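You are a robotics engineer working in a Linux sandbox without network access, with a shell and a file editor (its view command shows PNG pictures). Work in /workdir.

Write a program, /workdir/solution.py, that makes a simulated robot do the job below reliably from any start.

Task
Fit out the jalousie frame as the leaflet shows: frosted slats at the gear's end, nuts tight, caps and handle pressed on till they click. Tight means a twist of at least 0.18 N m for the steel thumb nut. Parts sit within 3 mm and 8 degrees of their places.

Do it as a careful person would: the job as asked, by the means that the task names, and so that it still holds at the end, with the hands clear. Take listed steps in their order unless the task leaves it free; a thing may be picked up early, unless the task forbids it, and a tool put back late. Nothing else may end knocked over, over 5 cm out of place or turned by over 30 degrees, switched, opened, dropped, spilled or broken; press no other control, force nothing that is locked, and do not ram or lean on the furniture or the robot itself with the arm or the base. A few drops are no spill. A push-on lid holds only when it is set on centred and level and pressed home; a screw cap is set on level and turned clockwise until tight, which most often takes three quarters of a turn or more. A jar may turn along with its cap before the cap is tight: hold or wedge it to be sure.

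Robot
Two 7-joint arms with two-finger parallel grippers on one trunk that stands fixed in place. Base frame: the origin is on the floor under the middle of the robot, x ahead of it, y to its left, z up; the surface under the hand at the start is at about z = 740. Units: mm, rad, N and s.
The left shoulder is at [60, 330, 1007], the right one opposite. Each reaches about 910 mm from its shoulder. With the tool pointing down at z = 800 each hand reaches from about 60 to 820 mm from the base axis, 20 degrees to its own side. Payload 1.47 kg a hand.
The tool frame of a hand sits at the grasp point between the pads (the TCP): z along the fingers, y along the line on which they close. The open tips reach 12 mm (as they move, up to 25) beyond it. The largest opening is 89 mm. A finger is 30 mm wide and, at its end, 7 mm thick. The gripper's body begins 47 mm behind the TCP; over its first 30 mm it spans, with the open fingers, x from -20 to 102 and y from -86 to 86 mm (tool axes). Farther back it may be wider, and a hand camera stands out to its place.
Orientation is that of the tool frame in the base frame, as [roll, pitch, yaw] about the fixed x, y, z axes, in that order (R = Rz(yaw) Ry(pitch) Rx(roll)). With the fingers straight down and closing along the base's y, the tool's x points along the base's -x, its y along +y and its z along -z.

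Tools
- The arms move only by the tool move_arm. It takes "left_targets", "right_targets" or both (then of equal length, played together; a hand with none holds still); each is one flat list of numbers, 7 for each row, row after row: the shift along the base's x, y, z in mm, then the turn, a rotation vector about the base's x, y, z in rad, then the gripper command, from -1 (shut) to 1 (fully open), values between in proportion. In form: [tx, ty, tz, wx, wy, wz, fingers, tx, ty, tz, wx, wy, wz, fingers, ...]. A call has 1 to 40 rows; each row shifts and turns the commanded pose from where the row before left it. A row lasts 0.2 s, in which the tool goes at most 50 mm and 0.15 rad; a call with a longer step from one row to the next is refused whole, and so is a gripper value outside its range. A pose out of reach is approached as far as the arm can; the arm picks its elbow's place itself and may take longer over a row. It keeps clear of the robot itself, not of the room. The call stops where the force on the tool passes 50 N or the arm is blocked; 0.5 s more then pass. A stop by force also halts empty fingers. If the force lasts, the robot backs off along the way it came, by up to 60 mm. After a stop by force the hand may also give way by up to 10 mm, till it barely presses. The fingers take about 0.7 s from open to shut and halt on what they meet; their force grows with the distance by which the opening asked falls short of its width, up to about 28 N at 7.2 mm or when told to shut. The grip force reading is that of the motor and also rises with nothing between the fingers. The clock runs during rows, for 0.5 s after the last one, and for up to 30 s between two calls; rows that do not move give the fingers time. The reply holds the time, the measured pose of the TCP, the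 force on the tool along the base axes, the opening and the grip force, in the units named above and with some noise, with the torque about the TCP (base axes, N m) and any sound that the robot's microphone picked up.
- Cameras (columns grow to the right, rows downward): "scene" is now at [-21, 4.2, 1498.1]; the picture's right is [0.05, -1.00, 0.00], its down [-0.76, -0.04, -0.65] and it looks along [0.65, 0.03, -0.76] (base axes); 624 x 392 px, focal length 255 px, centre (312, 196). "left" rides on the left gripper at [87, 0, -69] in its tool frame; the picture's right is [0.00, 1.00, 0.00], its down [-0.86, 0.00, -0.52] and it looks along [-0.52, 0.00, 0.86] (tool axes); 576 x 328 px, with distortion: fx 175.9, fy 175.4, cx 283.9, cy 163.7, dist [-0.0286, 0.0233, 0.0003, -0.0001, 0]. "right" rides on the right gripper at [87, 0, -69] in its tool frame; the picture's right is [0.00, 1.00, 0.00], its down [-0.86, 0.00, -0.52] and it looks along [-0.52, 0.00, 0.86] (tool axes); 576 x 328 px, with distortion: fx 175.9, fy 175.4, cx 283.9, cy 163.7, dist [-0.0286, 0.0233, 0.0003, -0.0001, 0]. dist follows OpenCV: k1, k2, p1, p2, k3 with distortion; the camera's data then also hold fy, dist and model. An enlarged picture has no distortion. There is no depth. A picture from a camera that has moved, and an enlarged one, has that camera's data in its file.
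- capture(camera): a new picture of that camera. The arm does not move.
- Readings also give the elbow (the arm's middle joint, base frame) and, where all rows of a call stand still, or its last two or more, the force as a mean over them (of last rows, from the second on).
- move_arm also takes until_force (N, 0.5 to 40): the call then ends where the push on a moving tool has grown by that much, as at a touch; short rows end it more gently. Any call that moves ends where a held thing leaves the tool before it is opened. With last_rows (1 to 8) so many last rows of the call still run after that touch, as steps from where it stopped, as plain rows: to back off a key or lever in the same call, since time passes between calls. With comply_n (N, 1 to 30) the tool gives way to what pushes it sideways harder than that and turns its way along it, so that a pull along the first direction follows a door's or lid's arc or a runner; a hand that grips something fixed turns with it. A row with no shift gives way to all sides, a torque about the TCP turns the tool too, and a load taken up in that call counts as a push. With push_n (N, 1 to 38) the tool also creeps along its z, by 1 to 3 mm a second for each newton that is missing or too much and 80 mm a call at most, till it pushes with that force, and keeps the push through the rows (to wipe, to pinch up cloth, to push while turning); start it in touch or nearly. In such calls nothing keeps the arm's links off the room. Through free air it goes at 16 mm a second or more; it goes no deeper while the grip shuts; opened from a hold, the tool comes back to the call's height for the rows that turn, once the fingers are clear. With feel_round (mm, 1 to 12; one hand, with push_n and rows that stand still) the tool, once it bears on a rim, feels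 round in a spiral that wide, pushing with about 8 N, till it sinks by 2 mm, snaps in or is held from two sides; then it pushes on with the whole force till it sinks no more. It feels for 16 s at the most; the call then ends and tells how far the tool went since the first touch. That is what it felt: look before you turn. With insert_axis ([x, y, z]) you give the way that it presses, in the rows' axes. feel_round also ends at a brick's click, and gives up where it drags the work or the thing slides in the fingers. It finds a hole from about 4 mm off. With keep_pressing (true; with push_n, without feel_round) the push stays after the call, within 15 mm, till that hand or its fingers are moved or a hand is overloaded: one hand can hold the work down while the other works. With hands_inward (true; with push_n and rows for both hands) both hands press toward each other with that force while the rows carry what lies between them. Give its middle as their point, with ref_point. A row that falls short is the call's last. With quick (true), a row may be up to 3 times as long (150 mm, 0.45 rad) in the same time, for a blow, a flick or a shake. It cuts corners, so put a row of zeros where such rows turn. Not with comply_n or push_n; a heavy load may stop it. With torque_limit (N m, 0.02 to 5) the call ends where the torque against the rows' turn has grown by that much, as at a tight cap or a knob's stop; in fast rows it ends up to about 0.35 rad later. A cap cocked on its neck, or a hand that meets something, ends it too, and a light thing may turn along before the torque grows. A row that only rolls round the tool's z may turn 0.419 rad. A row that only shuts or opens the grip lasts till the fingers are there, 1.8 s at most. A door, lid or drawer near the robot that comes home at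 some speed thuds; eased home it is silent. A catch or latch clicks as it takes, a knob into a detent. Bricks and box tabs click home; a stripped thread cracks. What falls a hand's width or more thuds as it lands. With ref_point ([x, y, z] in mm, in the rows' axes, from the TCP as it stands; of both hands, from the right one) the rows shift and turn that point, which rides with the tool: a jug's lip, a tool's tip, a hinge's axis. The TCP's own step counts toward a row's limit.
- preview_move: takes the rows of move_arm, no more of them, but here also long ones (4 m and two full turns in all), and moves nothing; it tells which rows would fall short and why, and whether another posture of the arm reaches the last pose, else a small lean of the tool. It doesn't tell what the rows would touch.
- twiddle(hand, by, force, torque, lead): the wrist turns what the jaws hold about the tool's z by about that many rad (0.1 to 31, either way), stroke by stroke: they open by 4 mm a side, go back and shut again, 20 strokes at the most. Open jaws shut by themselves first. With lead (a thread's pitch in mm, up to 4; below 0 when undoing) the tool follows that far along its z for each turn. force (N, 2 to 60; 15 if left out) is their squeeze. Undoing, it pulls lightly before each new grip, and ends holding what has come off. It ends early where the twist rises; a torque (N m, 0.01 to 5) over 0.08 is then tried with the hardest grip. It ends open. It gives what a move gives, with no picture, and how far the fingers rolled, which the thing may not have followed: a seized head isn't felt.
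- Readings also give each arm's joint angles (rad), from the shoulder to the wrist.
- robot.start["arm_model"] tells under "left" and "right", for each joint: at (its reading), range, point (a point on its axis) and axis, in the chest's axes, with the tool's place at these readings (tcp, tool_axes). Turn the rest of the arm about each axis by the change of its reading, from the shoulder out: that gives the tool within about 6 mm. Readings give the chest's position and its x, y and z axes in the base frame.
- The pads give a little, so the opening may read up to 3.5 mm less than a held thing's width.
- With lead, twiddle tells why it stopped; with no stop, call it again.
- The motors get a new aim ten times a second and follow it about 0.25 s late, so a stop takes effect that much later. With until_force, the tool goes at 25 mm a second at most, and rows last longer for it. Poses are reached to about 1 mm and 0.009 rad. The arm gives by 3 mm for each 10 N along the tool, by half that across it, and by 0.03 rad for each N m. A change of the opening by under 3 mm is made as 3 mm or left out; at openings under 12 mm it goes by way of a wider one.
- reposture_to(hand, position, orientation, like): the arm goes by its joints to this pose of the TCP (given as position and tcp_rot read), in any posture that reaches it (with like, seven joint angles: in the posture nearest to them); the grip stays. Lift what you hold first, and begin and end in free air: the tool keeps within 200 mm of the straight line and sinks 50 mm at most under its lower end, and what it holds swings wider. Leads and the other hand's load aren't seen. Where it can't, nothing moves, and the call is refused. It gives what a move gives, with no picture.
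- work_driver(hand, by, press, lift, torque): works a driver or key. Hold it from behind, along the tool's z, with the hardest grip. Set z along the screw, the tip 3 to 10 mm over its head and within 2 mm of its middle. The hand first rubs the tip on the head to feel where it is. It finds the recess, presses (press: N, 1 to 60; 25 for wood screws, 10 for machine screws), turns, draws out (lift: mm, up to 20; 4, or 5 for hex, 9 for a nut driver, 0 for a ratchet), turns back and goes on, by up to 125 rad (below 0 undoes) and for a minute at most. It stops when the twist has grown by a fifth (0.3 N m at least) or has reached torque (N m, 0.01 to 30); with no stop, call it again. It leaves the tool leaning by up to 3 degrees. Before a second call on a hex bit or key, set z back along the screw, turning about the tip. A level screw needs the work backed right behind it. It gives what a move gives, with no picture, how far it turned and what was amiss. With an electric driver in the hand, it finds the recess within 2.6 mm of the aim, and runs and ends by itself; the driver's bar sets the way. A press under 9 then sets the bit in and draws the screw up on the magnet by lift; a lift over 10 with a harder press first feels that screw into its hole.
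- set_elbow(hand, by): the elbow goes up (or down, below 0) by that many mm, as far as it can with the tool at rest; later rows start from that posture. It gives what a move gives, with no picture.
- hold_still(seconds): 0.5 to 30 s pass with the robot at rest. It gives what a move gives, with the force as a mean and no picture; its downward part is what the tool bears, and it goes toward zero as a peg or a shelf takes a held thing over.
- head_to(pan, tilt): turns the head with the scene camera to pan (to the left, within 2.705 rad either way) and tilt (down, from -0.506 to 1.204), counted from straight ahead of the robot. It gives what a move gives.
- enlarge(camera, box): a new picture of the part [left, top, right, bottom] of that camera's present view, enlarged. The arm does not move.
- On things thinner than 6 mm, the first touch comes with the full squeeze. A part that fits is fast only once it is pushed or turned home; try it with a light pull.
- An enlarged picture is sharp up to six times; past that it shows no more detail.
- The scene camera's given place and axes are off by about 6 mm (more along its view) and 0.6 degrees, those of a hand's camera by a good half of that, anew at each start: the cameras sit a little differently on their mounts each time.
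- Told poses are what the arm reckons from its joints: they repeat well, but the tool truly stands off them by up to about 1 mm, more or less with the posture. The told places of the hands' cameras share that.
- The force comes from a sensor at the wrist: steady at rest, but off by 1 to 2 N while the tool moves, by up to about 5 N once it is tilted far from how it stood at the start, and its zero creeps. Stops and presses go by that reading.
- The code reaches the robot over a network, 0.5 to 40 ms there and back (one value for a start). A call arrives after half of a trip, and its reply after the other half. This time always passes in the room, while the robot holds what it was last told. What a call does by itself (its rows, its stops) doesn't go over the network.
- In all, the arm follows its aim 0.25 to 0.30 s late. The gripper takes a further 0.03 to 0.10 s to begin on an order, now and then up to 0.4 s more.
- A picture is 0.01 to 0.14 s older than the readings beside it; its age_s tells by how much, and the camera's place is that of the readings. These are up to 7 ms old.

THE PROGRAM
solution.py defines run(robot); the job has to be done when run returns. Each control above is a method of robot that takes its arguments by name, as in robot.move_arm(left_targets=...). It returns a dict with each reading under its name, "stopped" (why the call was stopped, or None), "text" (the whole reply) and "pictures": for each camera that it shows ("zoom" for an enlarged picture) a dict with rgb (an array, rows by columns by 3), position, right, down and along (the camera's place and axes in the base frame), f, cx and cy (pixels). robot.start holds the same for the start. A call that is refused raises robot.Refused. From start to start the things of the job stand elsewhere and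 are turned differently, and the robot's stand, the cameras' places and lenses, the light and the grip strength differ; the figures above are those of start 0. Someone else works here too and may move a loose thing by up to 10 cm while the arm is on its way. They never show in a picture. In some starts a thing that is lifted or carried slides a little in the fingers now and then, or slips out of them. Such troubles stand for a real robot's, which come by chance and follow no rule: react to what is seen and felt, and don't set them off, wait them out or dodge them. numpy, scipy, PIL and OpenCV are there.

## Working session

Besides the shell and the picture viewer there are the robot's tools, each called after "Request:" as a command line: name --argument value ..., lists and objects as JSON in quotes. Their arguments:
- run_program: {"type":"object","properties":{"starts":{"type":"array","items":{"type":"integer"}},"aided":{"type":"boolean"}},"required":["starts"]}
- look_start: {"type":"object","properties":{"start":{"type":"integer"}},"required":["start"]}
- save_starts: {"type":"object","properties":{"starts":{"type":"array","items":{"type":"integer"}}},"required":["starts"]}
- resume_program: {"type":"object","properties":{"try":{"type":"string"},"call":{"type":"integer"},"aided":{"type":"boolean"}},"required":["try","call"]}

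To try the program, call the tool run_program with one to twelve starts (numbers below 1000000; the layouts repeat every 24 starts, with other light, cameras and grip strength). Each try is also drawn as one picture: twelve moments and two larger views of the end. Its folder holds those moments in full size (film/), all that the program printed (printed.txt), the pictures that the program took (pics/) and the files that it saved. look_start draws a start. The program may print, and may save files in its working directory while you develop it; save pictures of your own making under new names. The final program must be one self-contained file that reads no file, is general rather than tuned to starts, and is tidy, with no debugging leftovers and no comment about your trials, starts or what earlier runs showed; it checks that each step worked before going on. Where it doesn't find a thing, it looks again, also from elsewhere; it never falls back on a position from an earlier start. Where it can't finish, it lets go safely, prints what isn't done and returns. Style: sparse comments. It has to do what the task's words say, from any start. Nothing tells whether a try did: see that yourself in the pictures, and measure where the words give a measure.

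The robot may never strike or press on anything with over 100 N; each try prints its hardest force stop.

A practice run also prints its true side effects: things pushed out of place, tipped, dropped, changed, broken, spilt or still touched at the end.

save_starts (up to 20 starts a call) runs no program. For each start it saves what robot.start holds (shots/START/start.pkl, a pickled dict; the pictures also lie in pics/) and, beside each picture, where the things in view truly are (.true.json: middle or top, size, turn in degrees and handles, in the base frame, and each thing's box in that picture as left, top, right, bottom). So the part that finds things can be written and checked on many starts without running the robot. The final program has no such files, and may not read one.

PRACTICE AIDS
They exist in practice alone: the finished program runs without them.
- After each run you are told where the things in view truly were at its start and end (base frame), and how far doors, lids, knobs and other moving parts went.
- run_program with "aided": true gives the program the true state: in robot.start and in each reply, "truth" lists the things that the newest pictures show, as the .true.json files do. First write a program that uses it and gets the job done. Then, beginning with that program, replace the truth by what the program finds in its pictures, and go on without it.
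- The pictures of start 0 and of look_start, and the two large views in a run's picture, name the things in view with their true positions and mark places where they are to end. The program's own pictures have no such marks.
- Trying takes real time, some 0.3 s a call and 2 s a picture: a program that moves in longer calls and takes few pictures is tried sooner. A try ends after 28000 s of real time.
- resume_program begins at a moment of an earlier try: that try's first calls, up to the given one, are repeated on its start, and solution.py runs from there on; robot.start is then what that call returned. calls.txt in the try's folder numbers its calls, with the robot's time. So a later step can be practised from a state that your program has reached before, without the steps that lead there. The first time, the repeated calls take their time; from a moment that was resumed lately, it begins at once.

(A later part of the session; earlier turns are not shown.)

```bash
cd /workdir; cat src/p6_job.py
```

```text
# The job

# Heights over the table: of a part's middle when it is home, and of the top of what takes it.
SEATS = {'slat': 51.3, 'bar': 44.5, 'cap': 58, 'spindle': 36, 'housing': 33.5, 'nut': 41.3, 'handle': 65}
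MOUTHS = {'slat': 72, 'bar': 62, 'cap': 62, 'spindle': 20, 'housing': 64, 'nut': 40, 'handle': 64}
LYING = {'cap': 90, 'nut': 76, 'spindle': 90, 'handle': 112}
# The tilts and rolls at which an overturned part, once let go, falls the better way.
TOPPLING = {'cap': [(105, 0), (115, 0), (122, 0)], 'nut': [(95, 0), (105, 0), (115, 0)], 'handle': [(125, 0), (140, 0)],
            'housing': [(15, 0), (25, 0), (30, 90), (45, 90), (58, 90), (68, 90)]}
CLICKING = ('cap', 'handle')
THREAD, TIGHT, PRESS = 6.0, 0.3, 44


class Job(Scene):
    def __init__(self, robot):
        super().__init__(robot)
        self.rack_pulled = False

    def take(self, arm, part, grasp, pick):
        """Grips a part, after a last look from just above."""
        height = part.top + 30 - TABLE - headroom(pick.T, grasp.width)
        hover = raised(arm, pick.T, pick.T[2, 3] + height)
        self.travel(arm, hover, pick.q)
        photo, others = arm.photo(part.place, 0.85 * SPANS[part.kind]), self.solids(part)
        X = refine(part.shape, part.X, [photo], [2, 2, 0.2], [0.005, 0.005, 0.03], (3, 2, 1.5, 1, 1), others)
        score = agreement(part.shape, X, [photo], others)
        self.dump('hover', [photo], near=part.X, X=X, kind=part.kind, score=score)
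        self.note('hover', round(score, 2), X[:3, 3] - part.place, rotvec(X[:3, :3] @ part.X[:3, :3].T) / DEG)
        if score < 0.58 * part.score * 0.7 ** part.misses:
            raise Trouble(f'the {part.kind} has moved')
        T, part.X = X @ inverse(part.X) @ pick.T, X
        arm.open_to(grasp.width + pick.slack)
        stopped = arm.line(moved(T, (height - 24) * EZ), 12) or arm.line(T, 3, until_force=4)
        if not stopped or norm(arm.X[:3, 3] - T[:3, 3]) < 2.5:
            arm.open_to(0)
            self.note('grip', arm.width, grasp.width, arm.X[:3, 3] - T[:3, 3], arm.force)
            if -5 < arm.width - grasp.width < min(1 + grasp.width / 15, 3) and arm.width > 2.5:
                arm.part, arm.grasp, arm.pick, arm.gripped = part, grasp, pick, min(arm.width, grasp.width)
                arm.hold = moved(inverse(grasp.tool), (T[:3, 3] - arm.X[:3, 3]) @ T[:3, :3] * [1, 0, 1])
                pick.T = arm.X
                return
            arm.open_to(grasp.width + pick.slack)
        arm.line(hover, 10)
        raise Trouble(f'the {part.kind} was missed')

    def lift(self, arm):
        arm.part.fast, arm.part.turned, arm.part.handled = False, 0, arm.part.handled + 1
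        stopped = arm.shift(15 * EZ, 5) or arm.line(raised(arm, arm.aim, arm.aim[2, 3] + 60), 12)
        if stopped:
            raise Trouble(stopped)

    def release(self, arm, slack):
        arm.part.X, arm.part = arm.X @ arm.hold, None
        arm.open_to(arm.grasp.width + slack)
        arm.shift(-22 * arm.aim[:3, 2], 8)
        arm.line(raised(arm, arm.aim, arm.aim[2, 3] + 38), 15)

    def view(self, arm, kind, place):
        """A picture of a part at the hand. A slat shows its face only to the scene camera."""
        return self.overview(place, 420) if kind == 'slat' else arm.photo(place, SPANS[kind])

    def check_hold(self, arm):
        """Sees how the part really lies in the fingers. Returns the picture."""
        part, slat = arm.part, arm.part.kind == 'slat'
        photo = self.view(arm, part.kind, (arm.X @ arm.hold)[:3, 3] - 15 * EZ)
        T, others = arm.X, self.solids(part)
        X = moved(T @ arm.hold, self.frame_error(arm, photo) * slat)
        pads = out_of(X, arm.grasp.middle)
        level = np.c_[np.cross(T[:3, 1], EZ), T[:3, 1], EZ]
        twists = (0, *np.outer((-1, 1), (0.04, 0.08, 0.12, 0.17, 0.22, 0.28)).ravel()) if slat else (0, -0.15, 0.15)
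        slides = list(itertools.product((0,), (0, 4, 9, 15, 21), twists))
        tried = []
        for along, sag, twist in slides + [(along, 0, 0) for along in (-12, -8, -4, 4, 8, 12)]:
            Q = turn(T[:3, 1] * twist)
            Y = pose(pads + Q @ (X[:3, 3] - pads) + level @ [along, 0, -sag], Q @ X[:3, :3])
            Y = refine(part.shape, Y, [photo], [1, 0.7, 2], [0.015, 0.06, 0.015], (4, 3, 2, 1.5, 1, 1), others, axes=level)
            tried.append((merit(part.kind, Y, [photo], others) - 0.04 * bool(along or sag or twist), Y))
        score, Y = best_first(tried)[0]
        shift, twist = Y[:3, 3] - X[:3, 3], rotvec(Y[:3, :3] @ X[:3, :3].T) @ T[:3, 1]
        self.note('held', round(score, 2), shift, round(twist / DEG, 1), arm.width)
        self.dump('held', [photo], T=T, X=X, Y=Y, kind=part.kind, score=score)
        twist *= abs(twist) > (0.7 if slat else 3) * DEG
        if slat:
            shift = level @ (shift @ level * [abs(shift @ level[:, 0]) > 2.2, 0, abs(shift[2]) > 2.2])
        if score > 0.3:
            arm.hold = inverse(T) @ pose((T @ arm.hold)[:3, 3] + shift, turn(T[:3, 1] * twist) @ X[:3, :3])
        return photo

    def frame_error(self, arm, photo):
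        """How far the frame seems to lie from where this arm reckons it."""
        others = [(part.shape, arm.X @ arm.hold if part is arm.part else part.X) for part in self.parts]
        play = 2 if photo.lens is self.lens else 0.7
        F = refine(FRAME, arm.frame, [photo], [play, play, 0.1], [1e-4, 1e-4, 0.001], (3, 2.5, 2, 1.5, 1, 1), others)
        return (F[:3, 3] - arm.frame[:3, 3]) * [1, 1, 0]

    def insert(self, arm, place):
        """Lowers the held part into its seat by feel."""
        kind, goal = arm.part.kind, place.T @ inverse(arm.grasp.tool)
        up, entry = goal[:3, 2], TABLE + MOUTHS[kind] - lowest(kind, goal)
        hover = raised(arm, place.T, place.T[2, 3] + entry + 22)
        self.travel(arm, hover, place.q)
        for _ in range(3):
            photo = self.check_hold(arm)
            error = self.frame_error(arm, arm.photo(goal[:3, 3], SPANS[kind]) if kind == 'slat' else photo)
            G = moved(goal, error)
            T = G @ inverse(arm.hold)
            left = lambda: ((arm.X @ arm.hold)[:3, 3] - G[:3, 3]) @ up
            enough = entry - 5 if kind in CLICKING else THREAD + 2.5 if kind == 'nut' else 3
            arm.line(moved(T, (entry + 3) * up), 5, wait=1)
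            for stage in range(5):
                if stage in (2, 4):
                    arm.rows([np.zeros(6)] * 2, push_n=8, feel_round=3, insert_axis=(-up).tolist())
                else:
                    arm.shift(-(left() + 4) * up, 2 if left() > 20 else 1.2, until_force=4 if stage == 0 else 8)
                self.note('down', stage, error, (arm.X @ arm.hold)[:3, 3] - G[:3, 3], arm.force, arm.width)
                if left() < enough:
                    return
            arm.shift((entry + 4 - left()) * up, 4)
            arm.line(hover, 6)
        raise Trouble(f'the {kind} does not go in')

    def tighten(self, arm):
        """Runs the held nut down. One that binds early is cocked, and is undone again."""
        nut = arm.part
        for _ in range(4):
            reply = self.link.call('twiddle', hand=arm.side, by=15, force=15, torque=TIGHT, lead=1.0)
            nut.turned += reply['fingers rolled']
            self.note('twiddle', nut.turned, arm.X[:3, 3], reply['stopped'])
            if reply['stopped']:
                break
        if 'torque' in (reply['stopped'] or ''):
            nut.fast = (arm.X @ arm.hold)[2, 3] < TABLE + SEATS['nut'] + THREAD / 2 + 1
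            if not nut.fast:
                self.link.call('twiddle', hand=arm.side, by=-min(nut.turned + 4, 31), force=30, lead=-1.0)
        arm.aim = arm.X

    def press(self, arm, part, shunned):
        """Presses on a part's top with shut fingertips, not in a pose that has failed. Returns the pose."""
        top = np.r_[part.place[:2], part.top]
        leans = [(pointing(yaw * DEG, lean * DEG), min(lean * 1.3, 13))
                 for yaw in range(0, 360, 15) for lean in range(0, 56, 5)]
        T = np.array([pose(top - R @ [-side, 0, tip_reach(0)], R) for R, side in leans])
        costs = 3 * strain(arm, T, 0) + sum(5 * (T[:, :3, 0] @ U[:3, 0] > 0.8) for U in shunned)
        push = Planner(self.obstacles(part)).cheapest(arm, costs, T, 0, (2,))
        if not push:
            raise Trouble(f'there is no way to press the {part.kind}')
        arm.open_to(0)
        self.travel(arm, raised(arm, push.T, push.T[2, 3] + 32), push.q)
        arm.line(moved(push.T, 8 * EZ), 12, wait=3)
        self.note('press', push.T[:3, 2], push.T[:3, 0], arm.stretch(push.T))
        part.fast = arm.bear_down(PRESS, push.T[2, 3] - 9)
        arm.line(moved(push.T, 12 * EZ), 5)
        arm.line(raised(arm, arm.aim, arm.aim[2, 3] + 40), 20)
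        arm.open_to(50)
        return push.T

    def inspect(self, arm, part, G):
        """Sees where a part is that should be at G."""
        if norm(arm.X[:3, 3] - G[:3, 3]) < 170:
            photo, others = self.view(arm, part.kind, G[:3, 3]), self.solids(part)
            error, play = self.frame_error(arm, photo), [0.15, 0.15 + (part.kind == 'slat'), 2]
            fits = [refine(part.shape, moved(G, error + rise * EZ), [photo], play, [0.01, 0.01, 0.03], (2, 1.5, 1, 1),
                           others) for rise in (0, 3, 6, 10)]
            score, X = best_first([(merit(part.kind, X, [photo], others), moved(X, -error)) for X in fits])[0]
            self.dump('check', [photo], G=G, X=X, kind=part.kind, score=score)
            self.note('check', round(score, 2), X[:3, 3] - G[:3, 3], rotvec(X[:3, :3] @ G[:3, :3].T) / DEG)
            if score > SURE and abs(X[2, 3] - G[2, 3]) < (4 if part.kind in CLICKING and not part.fast else 2.2):
                part.X = X
                return
        self.examine(arm, part)

    def secure(self, arm, part, G):
        """Checks a part at its seat and presses it on if it is to click. Tells whether it is home."""
        pressed = []
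        while True:
            self.inspect(arm, part, G)
            aside, rise, twist = part.off(G)
            if aside > 2.9 or rise > 7 or twist > 6 * DEG:
                return False
            if part.kind not in CLICKING or part.fast or len(pressed) == 3:
                return rise < 2.8 and (part.fast or part.kind not in CLICKING + ('nut',))
            pressed.append(self.press(arm, part, pressed))

    def set_down(self, arm, place):
        goal = place.T @ inverse(arm.grasp.tool)
        self.travel(arm, raised(arm, place.T, place.T[2, 3] + 40), place.q)
        self.check_hold(arm)
        T = goal @ inverse(arm.hold)
        arm.line(moved(T, 6 * EZ), 10, wait=1)
        arm.line(moved(T, -5 * EZ), 1, until_force=2.5)
        self.note('set down', arm.X[:3, 3] - T[:3, 3])
        self.release(arm, place.slack)

    def patch(self, part, arms):
        """A free spot on the table within easy reach of the arms."""
        points, room = self.obstacles(part)[:, :2], 150 if part.kind == 'bar' else 100
        spots = [out_of(self.frame, np.array([x, y, 0]))[:2]
                 for x in range(-300, 0, 20) for y in range(-560, 400, 20) if x < -180 or abs(y) > 200]
        effort = lambda p: max(abs(norm(p - arm.shoulder[:2]) - 520) + abs(p[1] - arm.shoulder[1]) / 4 for arm in arms)
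        return max(spots, key=lambda p: min(norm(points - p).min(), room) - effort(p) / 5)

    def rests(self, planner, part, mover, fitter, goals):
        """Lists of goals (cost, pose) on the table from which the fitter can go on, the best list first."""
        kind, patch = part.kind, self.patch(part, (mover, fitter))

        def turned(tilt, roll=0):
            span = 360 if tilt % 180 else 1 if kind in ROUND else 180
            return [(0, laid(kind, patch, turn(yaw * DEG * EZ) @ tilted(tilt, roll), TABLE)) for yaw in range(0, span, 30)]

        def onward(poses, goals, steepest):
            plans = [(planner.plan(fitter, Part(kind, X), goals, steepest), X) for _, X in poses]
            return [(found[0], X) for found, X in plans if found]

        if goals and kind != 'slat':
            if kind != 'spindle' or part.tilt < 0.3:
                yield turned(0) if kind in ROUND else onward(turned(0), goals, STEEPEST[kind])
            if kind == 'nut':
                yield onward(turned(LYING[kind]), turned(0), 180)
            elif kind in LYING:
                yield onward(turned(LYING[kind]), goals, STEEPEST[kind])
            if kind in TOPPLING and part.tilt > (1 if kind == 'housing' else 2.4):
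                yield [(rank, X) for rank, way in enumerate(TOPPLING[kind]) for _, X in turned(*way)]
        if kind != 'slat' and (not goals or norm(patch - part.place[:2]) > 60):
            yield turned(*min(RESTING[kind], key=lambda rest: abs(rest[0] * DEG - part.tilt)))

    def choose(self, part, fitter, mover, goals):
        """A plan that takes the part to a goal, or else nearer to that, and whether it does the first."""
        planner = Planner(self.obstacles(part))
        found = goals and mover is fitter and planner.plan(fitter, part, goals, STEEPEST[part.kind])
        if found:
            return found, True
        for rests in filter(None, self.rests(planner, part, mover, fitter, goals)):
            found = planner.plan(mover, part, rests) or planner.plan(mover, part, rests, rough=True)
            if found:
                return found, False
        return None, False

    def pull_rack(self, arm, slats):
        """Draws the rack a little nearer by its nearest slat."""
        slat = min(slats, key=lambda part: norm(part.place - arm.shoulder))
        self.examine(arm, slat)
        found = Planner(self.obstacles(slat)).plan(arm, slat, [(0, slat.X)], 20)
        if self.rack_pulled or not found:
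            raise Trouble('a slat is out of reach')
        self.take(arm, slat, *found[1:3])
        self.rack_pulled, before = True, arm.X[:3, 3]
        arm.shift(38 * slat.X[:3, 0] * np.sign(into(slat.X, arm.shoulder)[0]), 2, until_force=25)
        shift = (arm.X[:3, 3] - before) * [0.9, 0.9, 0]
        self.note('pulled', shift, arm.force)
        self.fixtures['rack'] = RACK, moved(self.fixtures['rack'][1], shift)
        for part in slats:
            part.X = moved(part.X, shift)
        self.release(arm, found[2].slack)

    def advance(self, arm, part, goals):
        """Takes a part to its seat, or else lays it ready for that. With no goals it is only cleared away."""
        kind, mover = part.kind, self.nearer(part, arm)
        self.examine(mover, part)
        found, final = self.choose(part, arm, mover, goals)
        if not found:
            return self.make_room(mover, part, goals)
        cost, grasp, pick, place = found
        self.note('plan', kind, mover.side, 'final' if final else 'stage', 'cost %.1f leans %.0f/%.0f w %d slack %d/%d' % (cost, angle(pick.T[:3, 2], -EZ) / DEG, angle(place.T[:3, 2], -EZ) / DEG, grasp.width, pick.slack, place.slack), into(grasp.tool, grasp.middle), grasp.middle, place.T[:3, 3], place.T[:3, 2])
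        self.take(mover, part, grasp, pick)
        if not final:
            self.lift(mover)
            return self.set_down(mover, place)
        aside, rise, _ = part.off(goals[0][1])
        # A light pull tells whether a part on its seat has already taken hold.
        if aside < 3 and kind in CLICKING + ('nut',) and not part.fast and arm.shift(4 * EZ, 0.5, until_force=4):
            part.fast = kind in CLICKING
        else:
            self.lift(arm)
            clicks = self.link.clicks
            self.insert(arm, place)
            part.fast = kind in CLICKING and self.link.clicks > clicks
        if kind == 'nut':
            self.tighten(arm)
        self.release(arm, place.slack)

    def make_room(self, arm, part, goals):
        loose = [p for p in self.parts if not p.fitted and (p.kind == 'slat') == (part.kind == 'slat')]
        crowd = [p for p in loose if p is not part and gap(p.shape, p.X, part.points, 90) < 90]
        if part.kind == 'slat':
            self.pull_rack(arm, loose)
        elif crowd and goals:
            self.advance(arm, min(crowd, key=lambda p: gap(p.shape, p.X, part.points, 90)), None)
        else:
            raise Trouble(f'there is no way to grip the {part.kind}')

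    def recover(self):
        """Frees the hands after a mishap. What is still held goes back to where it was taken."""
        for arm in self.arms:
            arm.aim, arm.gripped, part = arm.X, 0, arm.part
            if part:
                if arm.width > 2.5 and free_room(arm, arm.joints, self.obstacles(part)) > 8:
                    with contextlib.suppress(Trouble):
                        self.travel(arm, raised(arm, arm.pick.T, arm.pick.T[2, 3] + 65), arm.pick.q)
                        arm.line(moved(arm.pick.T, 50 * EZ), 5)
                    arm.shift((TABLE - lowest(part.kind, arm.X @ arm.hold) - 3) * EZ, 2, until_force=4)
                lost = arm.width < 2.5
                self.release(arm, 8)
                if lost:
                    part.X = laid(part.kind, part.place, part.X[:3, :3], self.heights(part.points).max())

    def fetch(self, kind, frosted, G):
        """The loose part to use for the seat G."""
        for _ in range(2):
            if self.lacks(kind):
                self.search()
            loose = [p for p in self.parts if p.kind == kind and p.frosted == frosted and not p.fitted]
            if loose:
                return min(loose, key=lambda p: norm(p.place - G[:3, 3]) + 300 * p.tilt + 999 * (p.score < SURE))
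            self.doubts.clear()
            self.parts = [p for p in self.parts if p.fitted or p.kind != kind]
        raise Trouble(f'the {kind} is nowhere to be seen')

    def fit(self, arm, kind, x, y):
        G = arm.frame @ pose([x, y, SEATS[kind]], turn((kind == 'handle') * np.pi / 2 * EZ))
        goals, part = [(0, G)], None
        if kind == 'slat':
            # At the edge of reach a slat may go in leaning.
            mouth = moved(G, (TABLE + MOUTHS[kind] - 6 - G[2, 3]) * EZ)
            goals += [(3 + a, mouth @ pose(R=turn(-a * DEG * EY)) @ pose([0, 0, 27.5])) for a in (2, 4, 6, 8)]
        for _ in range(24):
            if part not in self.parts:
                part = self.fetch(kind, kind == 'slat' and x < 0, G)
            strays = [p for p in self.parts if p is not part and not p.fitted and p.misses < 3 and (
                gap(FINE[kind], G, p.points) < 10 or (np.abs(into(self.frame, p.place)[:2]) < [140, 160]).all())]
            busy = (strays + [part])[0]
            try:
                if strays:
                    self.advance(self.right, busy, None)
                elif part.off(G)[0] < 15 and self.secure(arm, part, G):
                    part.X, part.fitted = G, True
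                    return
                else:
                    self.advance(arm, part, goals)
            except Trouble as trouble:
                print(f'Trying again: {trouble}.')
                busy.misses += 1
                self.recover()
                if busy.misses % 2 == 0 or busy not in self.parts:
                    self.search()
        raise Trouble(f'the {kind} could not be fitted')


def run(robot):
    job = Job(robot)
    left, right = job.arms
    steps = [(left, 'slat', x, 0) for x in ROWS]
    steps += [(arm, 'bar', 0, arm.sign * PIN_Y) for arm in (right, left)]
    steps += [(arm, 'cap', x, arm.sign * PIN_Y) for arm in (right, left) for x in (90, -90)]
    steps += [(right, kind, GEAR[0] + x, GEAR[1])
              for kind, x in (('spindle', 0), ('housing', 0), ('nut', STUD_X), ('nut', -STUD_X), ('handle', 0))]
    try:
        job.get_bearings()
        job.search()
        while steps:
            job.note('=====', steps[0][0].side, *steps[0][1:])
            job.fit(*steps[0])
            steps.pop(0)
        print('The jalousie is fitted out.')
    except Trouble as trouble:
        print(f'Stopped: {trouble}. Not done: {", ".join(step[1] for step in steps)}.')
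    with contextlib.suppress(Trouble):
        job.recover()
    for arm in job.arms:
        with contextlib.suppress(Trouble):
            job.park(arm)
```

```bash
cd /workdir; cat dev/h_log.py; echo ------; cat dev/h_drop.py; echo ------; cat dev/sub.py dev/lg.sh; echo; cat dev/rec.py; ls; ls dev; ls -d runs/* 2>/dev/null | tail -20
```

```text
import time, builtins
np.set_printoptions(precision=2,suppress=True,linewidth=200)
LOG=open('log.txt','w')
def print(*a,**k):
    builtins.print(*a,file=LOG,flush=True); builtins.print(*a,**k)
def note(self,*a): builtins.print('[%6.1f %3d cpu %3.0f]'%(self.readings['t'],NCALL[0],time.process_time()),*a,file=LOG,flush=True)
Link.note=note
Scene.note=lambda self,*a: self.link.note(*a)
_call=Link.call
NCALL=[0]
def call(self,name,**a):
    try: r=_call(self,name,**a)
    except Trouble as e:
        self.note('    < REFUSED',e); raise
    NCALL[0]+=1
    if (r['stopped'] and 'as much as was asked' not in r['stopped']) or 'out of reach' in r['text'] or 'heard' in r['text']:
        self.note('    <',name,{k:v for k,v in a.items() if 'targets' not in k and k not in('like','position','orientation','insert_axis')},'|',' / '.join(l for l in r['text'].splitlines() if not l.startswith(('left_','right_','chest','head pan','left joints','right joints','t:')))[:500])
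    return r
Link.call=call
import pickle
def _ph(p): return dict(png=cv2.imencode('.png',p.rgb)[1],f=p.f,centre=p.centre,told=p.told,error=p.lens.error.copy(),grey=p.lens.grey,blockers=[(s.boxes,s.rods,X) for s,X in p.blockers])
def dump(self,tag,photos,**k):
    pickle.dump(dict(k,photos=[_ph(p) for p in photos],fix={n:v[1] for n,v in self.fixtures.items()},parts=[(p.kind,p.X,p.score,p.frosted,p.fitted) for p in self.parts],frames=[a.frame for a in self.arms]),open('d%04d_%s_%s.pkl'%(NCALL[0],tag,k.get('kind')),'wb'))
Scene.dump=dump
------


# dev only: lets things fall in mid-carry to exercise the recovery
_jump=Arm.jump
RNG=[None]
def jump(self,X,q,halvings=2):
    if RNG[0] is None: RNG[0]=np.random.default_rng(int(abs(self.link.robot.start['pictures']['scene']['position'][0])*1000))
    p=self.part
    if p and halvings==2 and self.gripped and DROPS.get(p.kind,0)>0 and np.abs(q-self.joints).max()>0.15 and RNG[0].random()<CHANCE:
        DROPS[p.kind]-=1; f=RNG[0].uniform(0.15,0.95); h=self.joints+f*(q-self.joints)
        _jump(self,self.forward(h)[0],h,1)
        self.link.note('FORCED DROP',p.kind,round(f,2),(self.X@self.hold)[:3,3])
        w,g=self.width,self.gripped; self.gripped=0; self.open_to(w+12); self.open_to(0); self.gripped=g; self.check_grip()
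    return _jump(self,X,q,halvings)
Arm.jump=jump
_fit=Job.fit
def fit(self,arm,kind,x,y):
    if kind in SKIP: return
    _fit(self,arm,kind,x,y)
Job.fit=fit
------
def sub(f,a,b):
    f='/workdir/src/'+[x for x in __import__('os').listdir('/workdir/src') if x.startswith('p%d'%f)][0]
    s=open(f).read(); assert s.count(a)==1,(f,a,s.count(a)); open(f,'w').write(s.replace(a,b))
#!/bin/bash
# compact log view
grep -v identify /workdir/runs/$1/log.txt | grep -v "^      " | sed -E 's/ cpu +[0-9]+\]/]/; s/ +/ /g; s/([0-9]\.[0-9]{2})[0-9]+/\1/g' | cut -c1-${W:-170}

from ds import *
import json
class Fake:
    Refused=RuntimeError
    def __init__(s): s.start=pickle.load(open('/workdir/shots/0/start.pkl','rb'))
VERB=[int(os.environ.get('V',0))]
def note(self,*a):
    if VERB[0]: print('[%3.0f]'%time.process_time(),*a,flush=True)
Scene.note=note
def rec(start):
    d=pickle.load(open(sorted(glob.glob(f'/workdir/runs/*_start{start}/data.pkl'))[-1],'rb'))
    job=Job(Fake()); L={'scene':job.lens,'left':job.left.lens,'right':job.right.lens}
    for k,(e,g) in d['lens'].items(): L[k].error,L[k].grey=e,g
    job.fixtures={'frame':(FRAME,d['fix']['frame']),'leaflet':(LEAFLET,d['fix']['leaflet'])}
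    def ph(x):
        p=dict(x['pic']); p['rgb']=cv2.imdecode(p['rgb'],1)
        bl=[(hand_shape(w),X) for X,w in x['hands'].values()] if x['cam']=='scene' else [(hand_outline(x['hands'][x['cam']][1]),x['hands'][x['cam']][0])]
        return Photo(p,L[x['cam']],bl)
    d['get']=lambda tag:[ph(x) for x in d['data'] if x['tag']==tag]
    d['tags']=list(dict.fromkeys(x['tag'] for x in d['data']))
    d['T']=json.load(open(f'/workdir/dev/truth{start%24}.json'))['T']
    return job,d
def report(job,T):
    for k in COUNTS:
        Tk=[x for x in T if NAMES.get(x['name'])==k]; o=[]
        for p in [p for p in job.parts if p.kind==k]:
            e=[norm(np.array(x['centre'])-p.place) for x in Tk]; t=Tk[np.argmin(e)]
            o.append('%.2f%s%s'%(p.score,'*%.0f'%min(e)+('(t%.0f/%d)'%(p.tilt/DEG,t['tilt']) if abs(p.tilt/DEG-t['tilt'])>6 else '') if min(e)<22 else 'FALSE(%.0f,%.0f)'%tuple(p.place[:2]),' COLOUR' if k=='slat' and p.frosted!=('frost' in t['name']) else ''))
        print('  ',k,*o,'MISSING'*(len(o)<len(Tk)),end=';')
    print(flush=True)
def stitch(job,tiles,target,span):
    t0=tiles[0]; q=into(t0.told,np.array(target,float)); W,H=t0.size
    f=min(W*q[2]/span,6*255); c=np.array([W,H])/2-f*q[:2]/q[2]
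    u,v=np.meshgrid(np.arange(W)+.5,np.arange(H)+.5); x=(u-c[0])/f; y=(v-c[1])/f
    out=np.zeros((H,W,3),np.uint8); best=np.full((H,W),9.)
    for t in tiles:
        U=(t.centre[0]+t.f*x).astype(np.float32); V=(t.centre[1]+t.f*y).astype(np.float32)
        d=np.maximum(np.abs(U/t.size[0]-.5),np.abs(V/t.size[1]-.5)); m=d<best; best[m]=d[m]
        out[m]=cv2.remap(t.rgb,U,V,cv2.INTER_CUBIC,borderMode=cv2.BORDER_REPLICATE)[m]
    R=t0.told[:3,:3]
    return Photo(dict(rgb=out,f=f,cx=c[0],cy=c[1],right=R[:,0],down=R[:,1],along=R[:,2],position=t0.told[:3,3]),t0.lens,t0.blockers)
Scene.dump=lambda *a,**k:None
def undump(f):
    d=pickle.load(open(f,'rb')); job=Job(Fake()); ph=[]
    for p in d['photos']:
        L=Lens(); L.error,L.grey=p['error'],p['grey']; R=p['told'][:3,:3]; bl=[]
        for boxes,rods,X in p['blockers']:
            s=Shape(10); s.boxes,s.rods=boxes,rods; bl.append((s,X))
        ph.append(Photo(dict(rgb=cv2.imdecode(p['png'],1),f=p['f'],cx=p['centre'][0]+.5,cy=p['centre'][1]+.5,right=R[:,0],down=R[:,1],along=R[:,2],position=p['told'][:3,3]),L,bl))
    job.fixtures={n:({'frame':FRAME,'leaflet':LEAFLET,'board':BOARD,'rack':RACK}[n],X) for n,X in d['fix'].items()}
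    for k,X,sc,fr,fit in d['parts']:
        job.parts.append(Part(k,X,sc,fr)); job.parts[-1].fitted=fit
    job.left.frame,job.right.frame=d['frames']
    return job,ph,d
import pic as _pic
def photo_of(run,call,job,lens):
    f=_pic.files(run)[call]; j=json.load(open(f[:-4]+'.json')); j['rgb']=np.array(Image.open(f).convert('RGB'))
    return Photo(j,lens,[])
def surveys(run):
    """(call, job, tiles) for each survey of a run"""
    calls=[(int(l.split()[0]),l.split()[3]) for l in open(f'/workdir/runs/{run}/calls.txt') if l.split()[0].isdigit() and len(l.split())>3]
    groups,cur=[],[]
    for n,c in calls:
        if c=='enlarge': cur.append(n)
        else:
            if len(cur)>=12: groups.append(cur)
            cur=[]
    dumps=sorted(glob.glob(f'/workdir/runs/{run}/d*.pkl')); num=lambda f:int(f.split('/')[-1][1:5])
    lens=[undump(f)[1][0].lens for f in dumps if 'held_slat' in f][0]
    for g in groups:
        before=[f for f in dumps if num(f)<g[0]]
        job=undump(before[-1] if before else dumps[0])[0]; job.lens=lens
        if not before: job.parts=[]
        tiles=[photo_of(run,n,job,lens) for n in g]
        yield g[-1],job,tiles
__pycache__
build.sh
dev
old
pics
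runs
shots
solution.py
src
start0
bench.py
cal.py
cal0.pkl
cal1.pkl
cal10.pkl
cal11.pkl
cal2.pkl
cal3.pkl
cal4.pkl
cal5.pkl
cal6.pkl
cal7.pkl
cal8.pkl
cal9.pkl
dimfit.py
ds.py
fit_big.py
fit_frame.py
fit_parts.py
frame_par.pkl
h_base.py
h_collect.py
h_drop.py
h_log.py
h_mech.py
h_mech2.py
h_rec.py
h_refuse.py
h_survey.py
kin.py
lg.sh
lib0.py
mont.py
pic.py
rec.py
src_022
sub.py
t_bar.py
t_cal.py
t_close.py
t_col.py
t_cover.py
t_dims.py
t_ex.py
t_fall.py
t_far.py
t_far2.py
t_farh.py
t_flip.py
t_fr.py
t_frame0.py
t_h.py
t_h2.py
t_ik.py
t_inv.py
t_leaf.py
t_list.py
t_marks.py
t_plan.py
t_s8.py
t_scan.py
t_seed.py
t_show.py
t_sp.py
t_spot.py
t_sv.py
t_table.py
t_v.py
t_v2.py
t_view.py
t_where.py
t_worst.py
tri.py
truth0.json
truth1.json
truth10.json
truth11.json
truth12.json
truth13.json
truth14.json
truth15.json
truth16.json
truth17.json
truth18.json
truth19.json
truth2.json
truth3.json
truth4.json
truth5.json
truth6.json
truth7.json
truth8.json
truth9.json
vis.py
runs/019_start40
runs/019_start41
runs/019_start43
runs/020_start48
runs/020_start49
runs/021_start48
runs/021_start52
runs/022_start48
runs/022_start50
runs/022_start51
runs/022_start52
runs/023_start53
runs/023_start55
runs/023_start60
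runs/023_start61
runs/023_start64
runs/023_start72
runs/024_start0
runs/024_start11
runs/024_start8
```

```bash
cd /workdir; for r in runs/0*; do n=$(grep -h -o "the [a-z]* has slipped" $r/printed.txt 2>/dev/null | awk '{print $2}' | tr '\n' ' '); f=$(grep -c "FORCED" $r/log.txt 2>/dev/null); p=$(grep -c " grip " $r/log.txt 2>/dev/null); echo "$(basename $r) picks=$p forced=$f slips: $n"; done | tail -60
```

```text
005_start0 picks= forced= slips: 
006_start0 picks= forced= slips: 
007_start0 picks= forced= slips: 
008_start0 picks= forced= slips: 
009_start1 picks= forced= slips: 
010_start1 picks= forced= slips: 
011_start0 picks= forced= slips: 
011_start10 picks= forced= slips: 
011_start11 picks= forced= slips: 
011_start2 picks= forced= slips: 
011_start3 picks= forced= slips: 
011_start4 picks= forced= slips: 
011_start5 picks= forced= slips: 
011_start6 picks= forced= slips: 
011_start7 picks= forced= slips: 
011_start8 picks= forced= slips: 
011_start9 picks= forced= slips: 
012_start0 picks= forced= slips: 
013_start0 picks= forced= slips: 
014_start0 picks= forced= slips: 
015_start0 picks= forced= slips: 
016_start0 picks=18 forced=0 slips: 
016_start1 picks=23 forced=0 slips: 
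016_start4 picks=26 forced=0 slips: 
016_start5 picks=24 forced=0 slips: 
017_start0 picks=4 forced=0 slips: 
017_start17 picks=7 forced=0 slips: 
017_start4 picks=8 forced=0 slips: 
017_start5 picks=11 forced=0 slips: 
018_start0 picks=0 forced=0 slips: 
018_start16 picks=0 forced=0 slips: 
019_start24 picks=0 forced=0 slips: 
019_start27 picks=0 forced=0 slips: 
019_start28 picks=0 forced=0 slips: 
019_start29 picks=0 forced=0 slips: 
019_start31 picks=0 forced=0 slips: 
019_start34 picks=0 forced=0 slips: 
019_start36 picks=0 forced=0 slips: 
019_start37 picks=0 forced=0 slips: 
019_start39 picks=0 forced=0 slips: 
019_start40 picks=0 forced=0 slips: 
019_start41 picks=0 forced=0 slips: 
019_start43 picks=0 forced=0 slips: 
020_start48 picks=4 forced=0 slips: 
020_start49 picks=20 forced=0 slips: 
021_start48 picks=14 forced=0 slips: 
021_start52 picks=26 forced=0 slips: cap 
022_start48 picks=36 forced=0 slips: slat bar nut 
022_start50 picks=23 forced=0 slips: cap nut 
022_start51 picks=25 forced=0 slips: bar nut nut nut 
022_start52 picks=10 forced=0 slips: 
023_start53 picks=25 forced=0 slips: cap 
023_start55 picks=23 forced=0 slips: nut 
023_start60 picks=27 forced=0 slips: bar bar cap nut 
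023_start61 picks=22 forced=0 slips: 
023_start64 picks=21 forced=0 slips: nut nut 
023_start72 picks=17 forced=0 slips: 
024_start0 picks=6 forced=2 slips: bar bar 
024_start11 picks=28 forced=1 slips: bar 
024_start8 picks=4 forced=0 slips: 
```

View /workdir/start0/pics/000_scene.png

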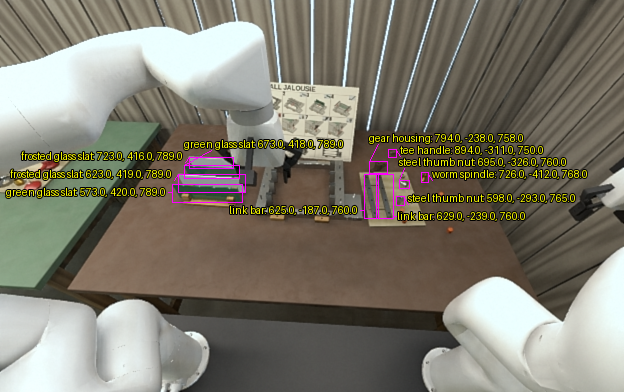

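```bash
cd /workdir; W=220 dev/lg.sh 024_start8 | head -60; echo; W=200 dev/lg.sh 022_start48 | grep -n -B8 -A14 "slat has slipped" | head -60
```

```text
[ 36.3 19] calibrate left 0.71 [655.14 75.98 739.86] [-0.54 -0.23 -7. -0. -0. -0. ] [195. 188. 170.]
[ 66.5 35] calibrate right 0.74 [654.69 75.15 739.89] [-0.82 0.92 -7.83 0. 0. -0. ] [200. 197. 183.]
[ 71.0 49] fixture board 0.85 [ 684.35 -294.07 739.93] 0.13
[ 71.0 49] fixture rack 0.81 [710.05 417.1 739.97] 8.30
[ 71.0 51] survey 
[ 136.1 58] examine nut 0.57 [ 650.84 -419.81 751.1 ] [ 0.02 -3.7 -1.73] 76.0
[ 148.6 66] examine handle 0.6 [ 699.11 -351.52 758.27] [-0.58 -0.37 0. ] 112.0
[ 161.2 74] examine housing 0.66 [ 680.89 -141.67 753.5 ] [ 0.3 -0.07 -0. ] 0.0
[ 161.2 74] ===== left slat -90 0
[ 173.3 82] examine slat 0.84 [685.95 414.48 789.47] [ 0.61 1.13 -0. ] 0.0
[ 173.3 82] plan slat left final cost 1.8 leans 0/0 w 5 slack 18/11 [0. 0. 4.71] [ 0. 0. 20.] [565.14 76.1 815.87] [ 0. -0. -1.]
[ 186.3 87] hover 0.89 [ 0.1 0.01 -0. ] [ 0. 0. -0.01]
[ 194.1 91] grip 4.8 5 [-0.45 0.11 -0.19] [ 0.2 -0.1 0.4]
[ 201.4 98] held 0.88 [ 0.13 -0.2 -0.12] -0.3 4.8
[ 214.9 101] down 0 [-0.43 -0.55 -0. ] [ 0.65 -0.17 0.42] [ 0. -0.1 -1.7] 4.8
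[ 219.6 106] check 0.9 [ 0.01 -0.68 0.5 ] [ 0. -0.48 0.03]
[ 219.6 106] ===== left slat -30 0
[ 227.2 113] examine slat 0.84 [784.93 428.58 789.47] [ 0.68 0.76 -0. ] 0.0
[ 227.2 113] plan slat left final cost 6.1 leans 6/0 w 5 slack 18/11 [0. 0. 4.71] [ 0. 0. 20.] [625.14 76.02 815.87] [ 0. -0. -1.]
[ 237.9 118] hover 0.81 [-0.01 -0.45 -0.01] [-0.02 -0.02 0.03]
[ 246.7 122] grip 6.1 5 [-1.43 -0.36 -0.85] [-5.3 -1.1 0.8]
[ 254.8 129] held 0.9 [ 0.06 0.28 -0.22] 0.9 4.8
[ 268.2 132] down 0 [-0.47 -0.36 0. ] [ 0.54 -0.07 0.52] [-0.3 0.1 -1.6] 4.8
[ 272.9 137] check 0.88 [-0. -0.02 0.02] [ 0.01 -0.05 0.08]
[ 272.9 137] ===== left slat 30 0
[ 281.0 144] examine slat 0.73 [645.68 408.9 789.23] [ 9.93 2.72 -0.24] 4.2
[ 281.0 144] plan slat left final cost 2.2 leans 4/0 w 5 slack 18/11 [0. 0. 4.71] [ 0. 0. 20.] [685.14 75.94 815.87] [ 0. -0. -1.]
[ 291.6 147] hover 0.66 [-0.08 -0.13 -0.01] [-0.02 0.06 0.06]
[ 300.1 151] grip 4.8 5 [-0.62 0.3 -1.27] [-2.1 0.3 0.2]
[ 309.1 158] held 0.69 [ 0.03 -0.03 0.12] -0.2 5.2
[ 319.3 161] down 0 [-0.11 -0.3 0. ] [ 0.13 -0.97 39.36] [-2.6 -0.3 -1.9] 4.8
[ 321.3 162] down 1 [-0.11 -0.3 0. ] [-0.15 -0.27 33.66] [-3.5 0.3 -2.1] 4.8
[ 328.5 163] < move_arm {'push_n': 8, 'feel_round': 3} | the left tool went since the first touch: [-3.3, 1.2, 0.5] / stopped in row 2 (left hand): it sank and bears again, or is held from two sides; the commanded pose i
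[ 328.5 163] down 2 [-0.11 -0.3 0. ] [-2.02 0.89 34.71] [-0.2 -0.5 -2.5] 5.2
[ 330.7 164] down 3 [-0.11 -0.3 0. ] [-1.21 0.84 25.9 ] [ 3.8 -1.8 -2.6] 5.2
[ 337.5 165] < move_arm {'push_n': 8, 'feel_round': 3} | the left tool went since the first touch: [0.1, 0.0, -1.2] / stopped in row 2 (left hand): it sank and bears again, or is held from two sides; the commanded pose i
[ 337.5 165] down 4 [-0.11 -0.3 0. ] [-1.33 0.94 24.6 ] [ 3.4 -1.7 -3. ] 5.2
[ 342.6 169] held 0.77 [0.09 0.17 0.62] -0.4 4.8
[ 353.7 172] down 0 [ 0.11 -0.42 0. ] [ 0.26 -0.3 26.66] [ 0. -0.3 -1.5] 5.2
[ 355.1 173] down 1 [ 0.11 -0.42 0. ] [ 0.26 -0.35 26.46] [-0.3 -0.3 -1.1] 5.2
[ 361.6 174] < move_arm {'push_n': 8, 'feel_round': 3} | the left tool went since the first touch: [-1.9, 0.5, -0.4] / stopped in row 2 (left hand): it sank and bears again, or is held from two sides; the commanded pose 
[ 361.6 174] down 2 [ 0.11 -0.42 0. ] [-1.27 0.31 25.66] [ 0.4 0. -1.7] 5.2
[ 362.9 175] down 3 [ 0.11 -0.42 0. ] [-1.14 0.16 25.76] [-0.4 0.7 0. ] 5.2
[ 380.1 176] down 4 [ 0.11 -0.42 0. ] [-1.7 0.6 24.68] [ 0.2 -1.9 5.1] 6.7
[ 385.0 180] held 0.77 [ 0.38 -0.18 0.36] 1.3 4.8
[ 392.6 183] down 0 [ 0.63 -0.49 0. ] [-0.66 1.43 50.85] [-0.4 -2.2 -1.5] 5.2
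[ 396.6 184] down 1 [ 0.63 -0.49 0. ] [-0.62 1.36 25.85] [-0.1 -3.2 -2.4] 5.2
[ 402.5 185] < move_arm {'push_n': 8, 'feel_round': 3} | the left tool went since the first touch: [-1.7, 0.1, -0.4] / stopped in row 2 (left hand): it sank and bears again, or is held from two sides; the commanded pose 
[ 402.5 185] down 2 [ 0.63 -0.49 0. ] [-1.69 1.48 25.36] [ 0.7 -2.4 -2.7] 5.2
[ 403.9 186] down 3 [ 0.63 -0.49 0. ] [-1.69 1.48 25.36] [ 0.5 -1.4 -2.3] 5.2
[ 421.0 187] down 4 [ 0.63 -0.49 0. ] [-2. 1.25 24.18] [-1.3 -0.8 5.2] 5.2
Trying again: the slat does not go in.
[ 449.6 205] examine slat 0.72 [648.47 408.96 777.5 ] [ 2.72 0.62 -2.56] 0.0
Trying again: the slat is not where it was.
[ 468.0 219] fixture rack 0.34 [796.38 102.57 739.99] 0.11
[ 468.0 221] survey 
[ 512.7 228] examine nut 0.63 [ 650.88 -420.07 751.15] [ 2.36 -5.39 -4.36] 76.0
[ 584.3 281] fixture rack 0.27 [664.37 74.79 740.01] 0.11
[ 584.3 283] survey 
[ 670.5 327] examine slat 0.35 [644.14 378.23 816.77] [ 8.31 -25.11 27.3 ] 1.1

15-[ 199.7 90] down 0 [ 0.18 -0.19 0. ] [ 0.3 0.64 -0. ] [-0.2 -0.3 -1.8] 4.8
16-[ 204.3 95] check 0.91 [ 0.01 -0.45 0.2 ] [-0.04 -0.82 -0.18]
17-[ 204.3 95] ===== left slat -30 0
18-[ 211.9 102] examine slat 0.83 [721.95 415.84 789.47] [-1.47 -0.66 0. ] 0.0
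19-[ 211.9 102] plan slat left final cost 1.7 leans 0/0 w 5 slack 18/11 [0. 0. 4.71] [ 0. 0. 20.] [624.73 74.92 815.99] [ 0. -0. -1.]
20-[ 221.6 107] hover 0.89 [-0.43 0.01 0. ] [-0.01 -0. -0.01]
21-[ 229.3 111] grip 4.8 5 [ 0.08 0.15 -0.39] [ 0.6 -0.1 0.3]
22-[ 232.0 113] < move_arm {} | stopped in row 5 (left hand): the held thing left the tool; the commanded pose is now the measured one
23:Trying again: the slat has slipped.
24-[ 243.7 123] examine slat 0.76 [721.28 416.1 789.47] [ -0.56 0.55 -30.01] 0.0
25-[ 243.7 123] plan slat left final cost 1.7 leans 0/0 w 5 slack 18/11 [0. 0. 4.71] [ 0. 0. 20.] [624.73 74.92 815.99] [ 0. -0. -1.]
26-[ 258.1 126] hover 0.88 [-0.15 0.23 0. ] [ 0.01 -0. -0.01]
27-[ 266.1 130] grip 4.8 5 [ 0.47 -0.14 0.12] [ 0.9 -0.3 0.4]
28-[ 275.6 137] held 0.91 [ 0.14 -0.39 -1.07] 0.1 4.8
29-[ 288.7 140] down 0 [ 0.09 -0.2 0. ] [0.29 0.52 0.1 ] [-0.1 0.1 -1.6] 4.8
30-[ 293.3 145] check 0.91 [ 0. -0.18 -0.62] [-0.02 -0.01 -0.23]
31-[ 293.3 145] ===== left slat 30 0
32-[ 301.3 152] examine slat 0.68 [671.35 416.94 789.47] [-2.06 -0.48 0. ] 0.0
33-[ 301.3 152] plan slat left final cost 1.7 leans 0/0 w 5 slack 18/11 [0. 0. 4.71] [ 0. 0. 20.] [684.73 74.78 815.99] [ 0. -0. -1.]
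34-[ 311.3 157] hover 0.74 [-0.06 0.3 -0.01] [ 0.01 -0. 0.01]
35-[ 319.3 161] grip 5.3 5 [0.11 0.27 0.03] [ 0.5 -0.2 0.3]
36-[ 328.8 168] held 0.87 [ 0.13 -1.16 -0.71] -0.1 4.8
37-[ 341.0 171] down 0 [ 0.15 0.19 -0. ] [-0.37 0.45 7.19] [ 0.8 -0.3 -1.6] 4.8
```

```bash
cd /workdir; cat dev/ds.py | head -60; cat dev/t_plan.py; cat dev/t_far2.py; cat dev/t_flip.py
```

```text
import pickle, glob, sys, time, os
_src=''.join(open('/workdir/src/'+f).read() for f in sorted(os.listdir('/workdir/src')) if f.startswith('p') and f.endswith('.py'))
exec(compile(_src,'src','exec'))
sys.path.insert(0,'/workdir/dev')
from PIL import Image
np.set_printoptions(precision=2,suppress=True,linewidth=170)
def load(start):
    f=sorted(glob.glob(f'/workdir/runs/01[0-2]_start{start}/data.pkl'))[-1]
    d=pickle.load(open(f,'rb')); lens={c:Lens() for c in('left','right','scene')}
    for x in d['data']:
        p=dict(x['pic']); p['rgb']=cv2.imdecode(p['rgb'],1)
        x['ph']=Photo(p,lens[x['cam']],[(hand_outline(x['width']),x['X'])] if x['cam']!='scene' else [])
    d['lens']=lens
    d['get']=lambda tag,cam=None:[x['ph'] for x in d['data'] if x['tag']==tag and cam in(None,x['cam'])]
    return d
def overlay(ph,items,scale=1.5,colour=(0,255,0)):
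    im=cv2.resize(np.ascontiguousarray(ph.rgb),None,fx=scale,fy=scale,interpolation=cv2.INTER_CUBIC)
    for shape,X in items:
        P,T=shape.outline(into(X,ph.camera[:3,3])); P=out_of(X,P); P=P[ph.shows(P)]
        for u,v in ph.project(P): cv2.circle(im,(int(((u+.5)*scale-.5)*8),int(((v+.5)*scale-.5)*8)),4,colour,-1,cv2.LINE_AA,3)
    return im
def grid(ims,cols,out='/workdir/pics/m.png'):
    h=max(i.shape[0] for i in ims); w=max(i.shape[1] for i in ims); rows=(len(ims)+cols-1)//cols
    M=np.zeros((h*rows,w*cols,3),np.uint8)
    for k,i in enumerate(ims): M[k//cols*h:k//cols*h+i.shape[0],k%cols*w:k%cols*w+i.shape[1]]=i
    Image.fromarray(M).save(out)
NAMES={'worm spindle':'spindle','gear housing':'housing','keeper cap':'cap','steel thumb nut':'nut','tee handle':'handle','link bar':'bar','frosted glass slat':'slat','green glass slat':'slat'}
from bench import *
kinds=sys.argv[1].split(',')
for s in map(int,sys.argv[2:]):
    job=setup(s); print('start',s,job.right.frame[:2,3])
    for arm,k,x,y in steps(job):
        c=[p for p in job.parts if p.kind==k and not p.fitted and (k!='slat' or p.frosted==(x<0))]
        if not c: print('   no',k); continue
        part=min(c,key=lambda p:p.place[0]); G=job.seat(arm,k,x,y); t=time.time(); log='(%.0f,%.0f t%.0f)'%(*part.place[:2],part.tilt/DEG)
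        for i in range(4 if k in kinds or kinds==['all'] else 0):
            near=norm((part.place-arm.shoulder)[:2])<740 or part.place[1]*arm.sign>0
            mover=arm if near else job.other(arm)
            try: (cost,g,pk,pl),final=job.choose(part,arm,mover,G)
            except Trouble as e: log+=' FAIL'; break
            part.X=pl.T@inverse(g.tool)
            log+=' %s%s c%.1f w%d l%.0f/%.0f'%(mover.side[0],'' if final else '>(%.0f,%.0f t%.0f)'%(*part.place[:2],part.tilt/DEG),cost,g.width,angle(pk.T[:3,2],-EZ)/DEG,angle(pl.T[:3,2],-EZ)/DEG)
            if final: break
        else: log+=' LOOP' if k in kinds or kinds==['all'] else ''
        if k in kinds or kinds==['all']: print('  ',k,x,y,log,'%.0fs'%(time.time()-t),flush=True)
        part.X,part.fitted=G,True
from rec import *
job,ph,d=undump('/workdir/runs/022_start48/d1003_examine_handle.pkl')
job.parts=[p for p in job.parts if p.fitted and p.kind in LONG]
print(tilted(112)[1],tilted(112)[2],np.cross(-tilted(112)[1],EX))
arm=job.right
for kind in sys.argv[1:]:
  x,y={'cap':(-90,-145),'nut':(-45,-200)}.get(kind,(-85,-200))
  G=arm.frame@pose([x,y,SEATS[kind]],turn((kind=='handle')*np.pi/2*EZ))
  for w in RESTING[kind]:
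    o=[]; t=time.time()
    for yaw in (range(0,360,30) if w[0]%180 else (0,45,90)):
        best=0
        for r in (880,860,840,820,800,780):
            part=Part(kind,laid(kind,np.array([60+r,-360.]),turn(yaw*DEG*EZ)@tilted(*w),TABLE))
            pl=Planner(job.obstacles()); patch=np.array([450.,-500])
            goals=[(0,laid(kind,patch,turn(a*DEG*EZ)@tilted(*w),TABLE)) for a in range(0,360,60)]
            if pl.plan(arm,part,goals,rough=True): best=r; break
        o.append(best)
    print(kind,w,o,'%.0fs'%(time.time()-t),flush=True)
from rec import *
job,ph,d=undump('/workdir/runs/021_start52/d0575_examine_cap.pkl')
job.parts=[p for p in job.parts if p.fitted]
arm=job.right
for kind,(x,y),ways in (('cap',(-90,-145),[(180,0),(90,0)]),('nut',(-45,-200),[(180,0),(76,0)]),('handle',(-85,-200),[(180,0)]),('housing',(-85,-200),[(180,0),(90,0),(90,9)]),('spindle',(-85,-200),[(90,0)])):
    G=arm.frame@pose([x,y,SEATS[kind]],turn((kind=='handle')*np.pi/2*EZ))
    for w in ways:
      for yaw,place in((20,[450,-400]),(110,[450,-400]),(250,[760,-560])):
        part=Part(kind,laid(kind,np.array(place,float),turn(yaw*DEG*EZ)@tilted(*w),TABLE)); job.parts.append(part); t=time.time()
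        f,final=job.choose(part,arm,arm,[(0,G)]); job.parts.remove(part)
        print(kind,w,yaw,final,None if not f else 'cost %.1f leans %.0f/%.0f w%d tilt-> %.0f'%(f[0],angle(f[2].T[:3,2],-EZ)/DEG,angle(f[3].T[:3,2],-EZ)/DEG,f[1].width,angle((f[3].T@inverse(f[1].tool))[:3,2],EZ)/DEG),'%.0fs'%(time.time()-t),flush=True)
```

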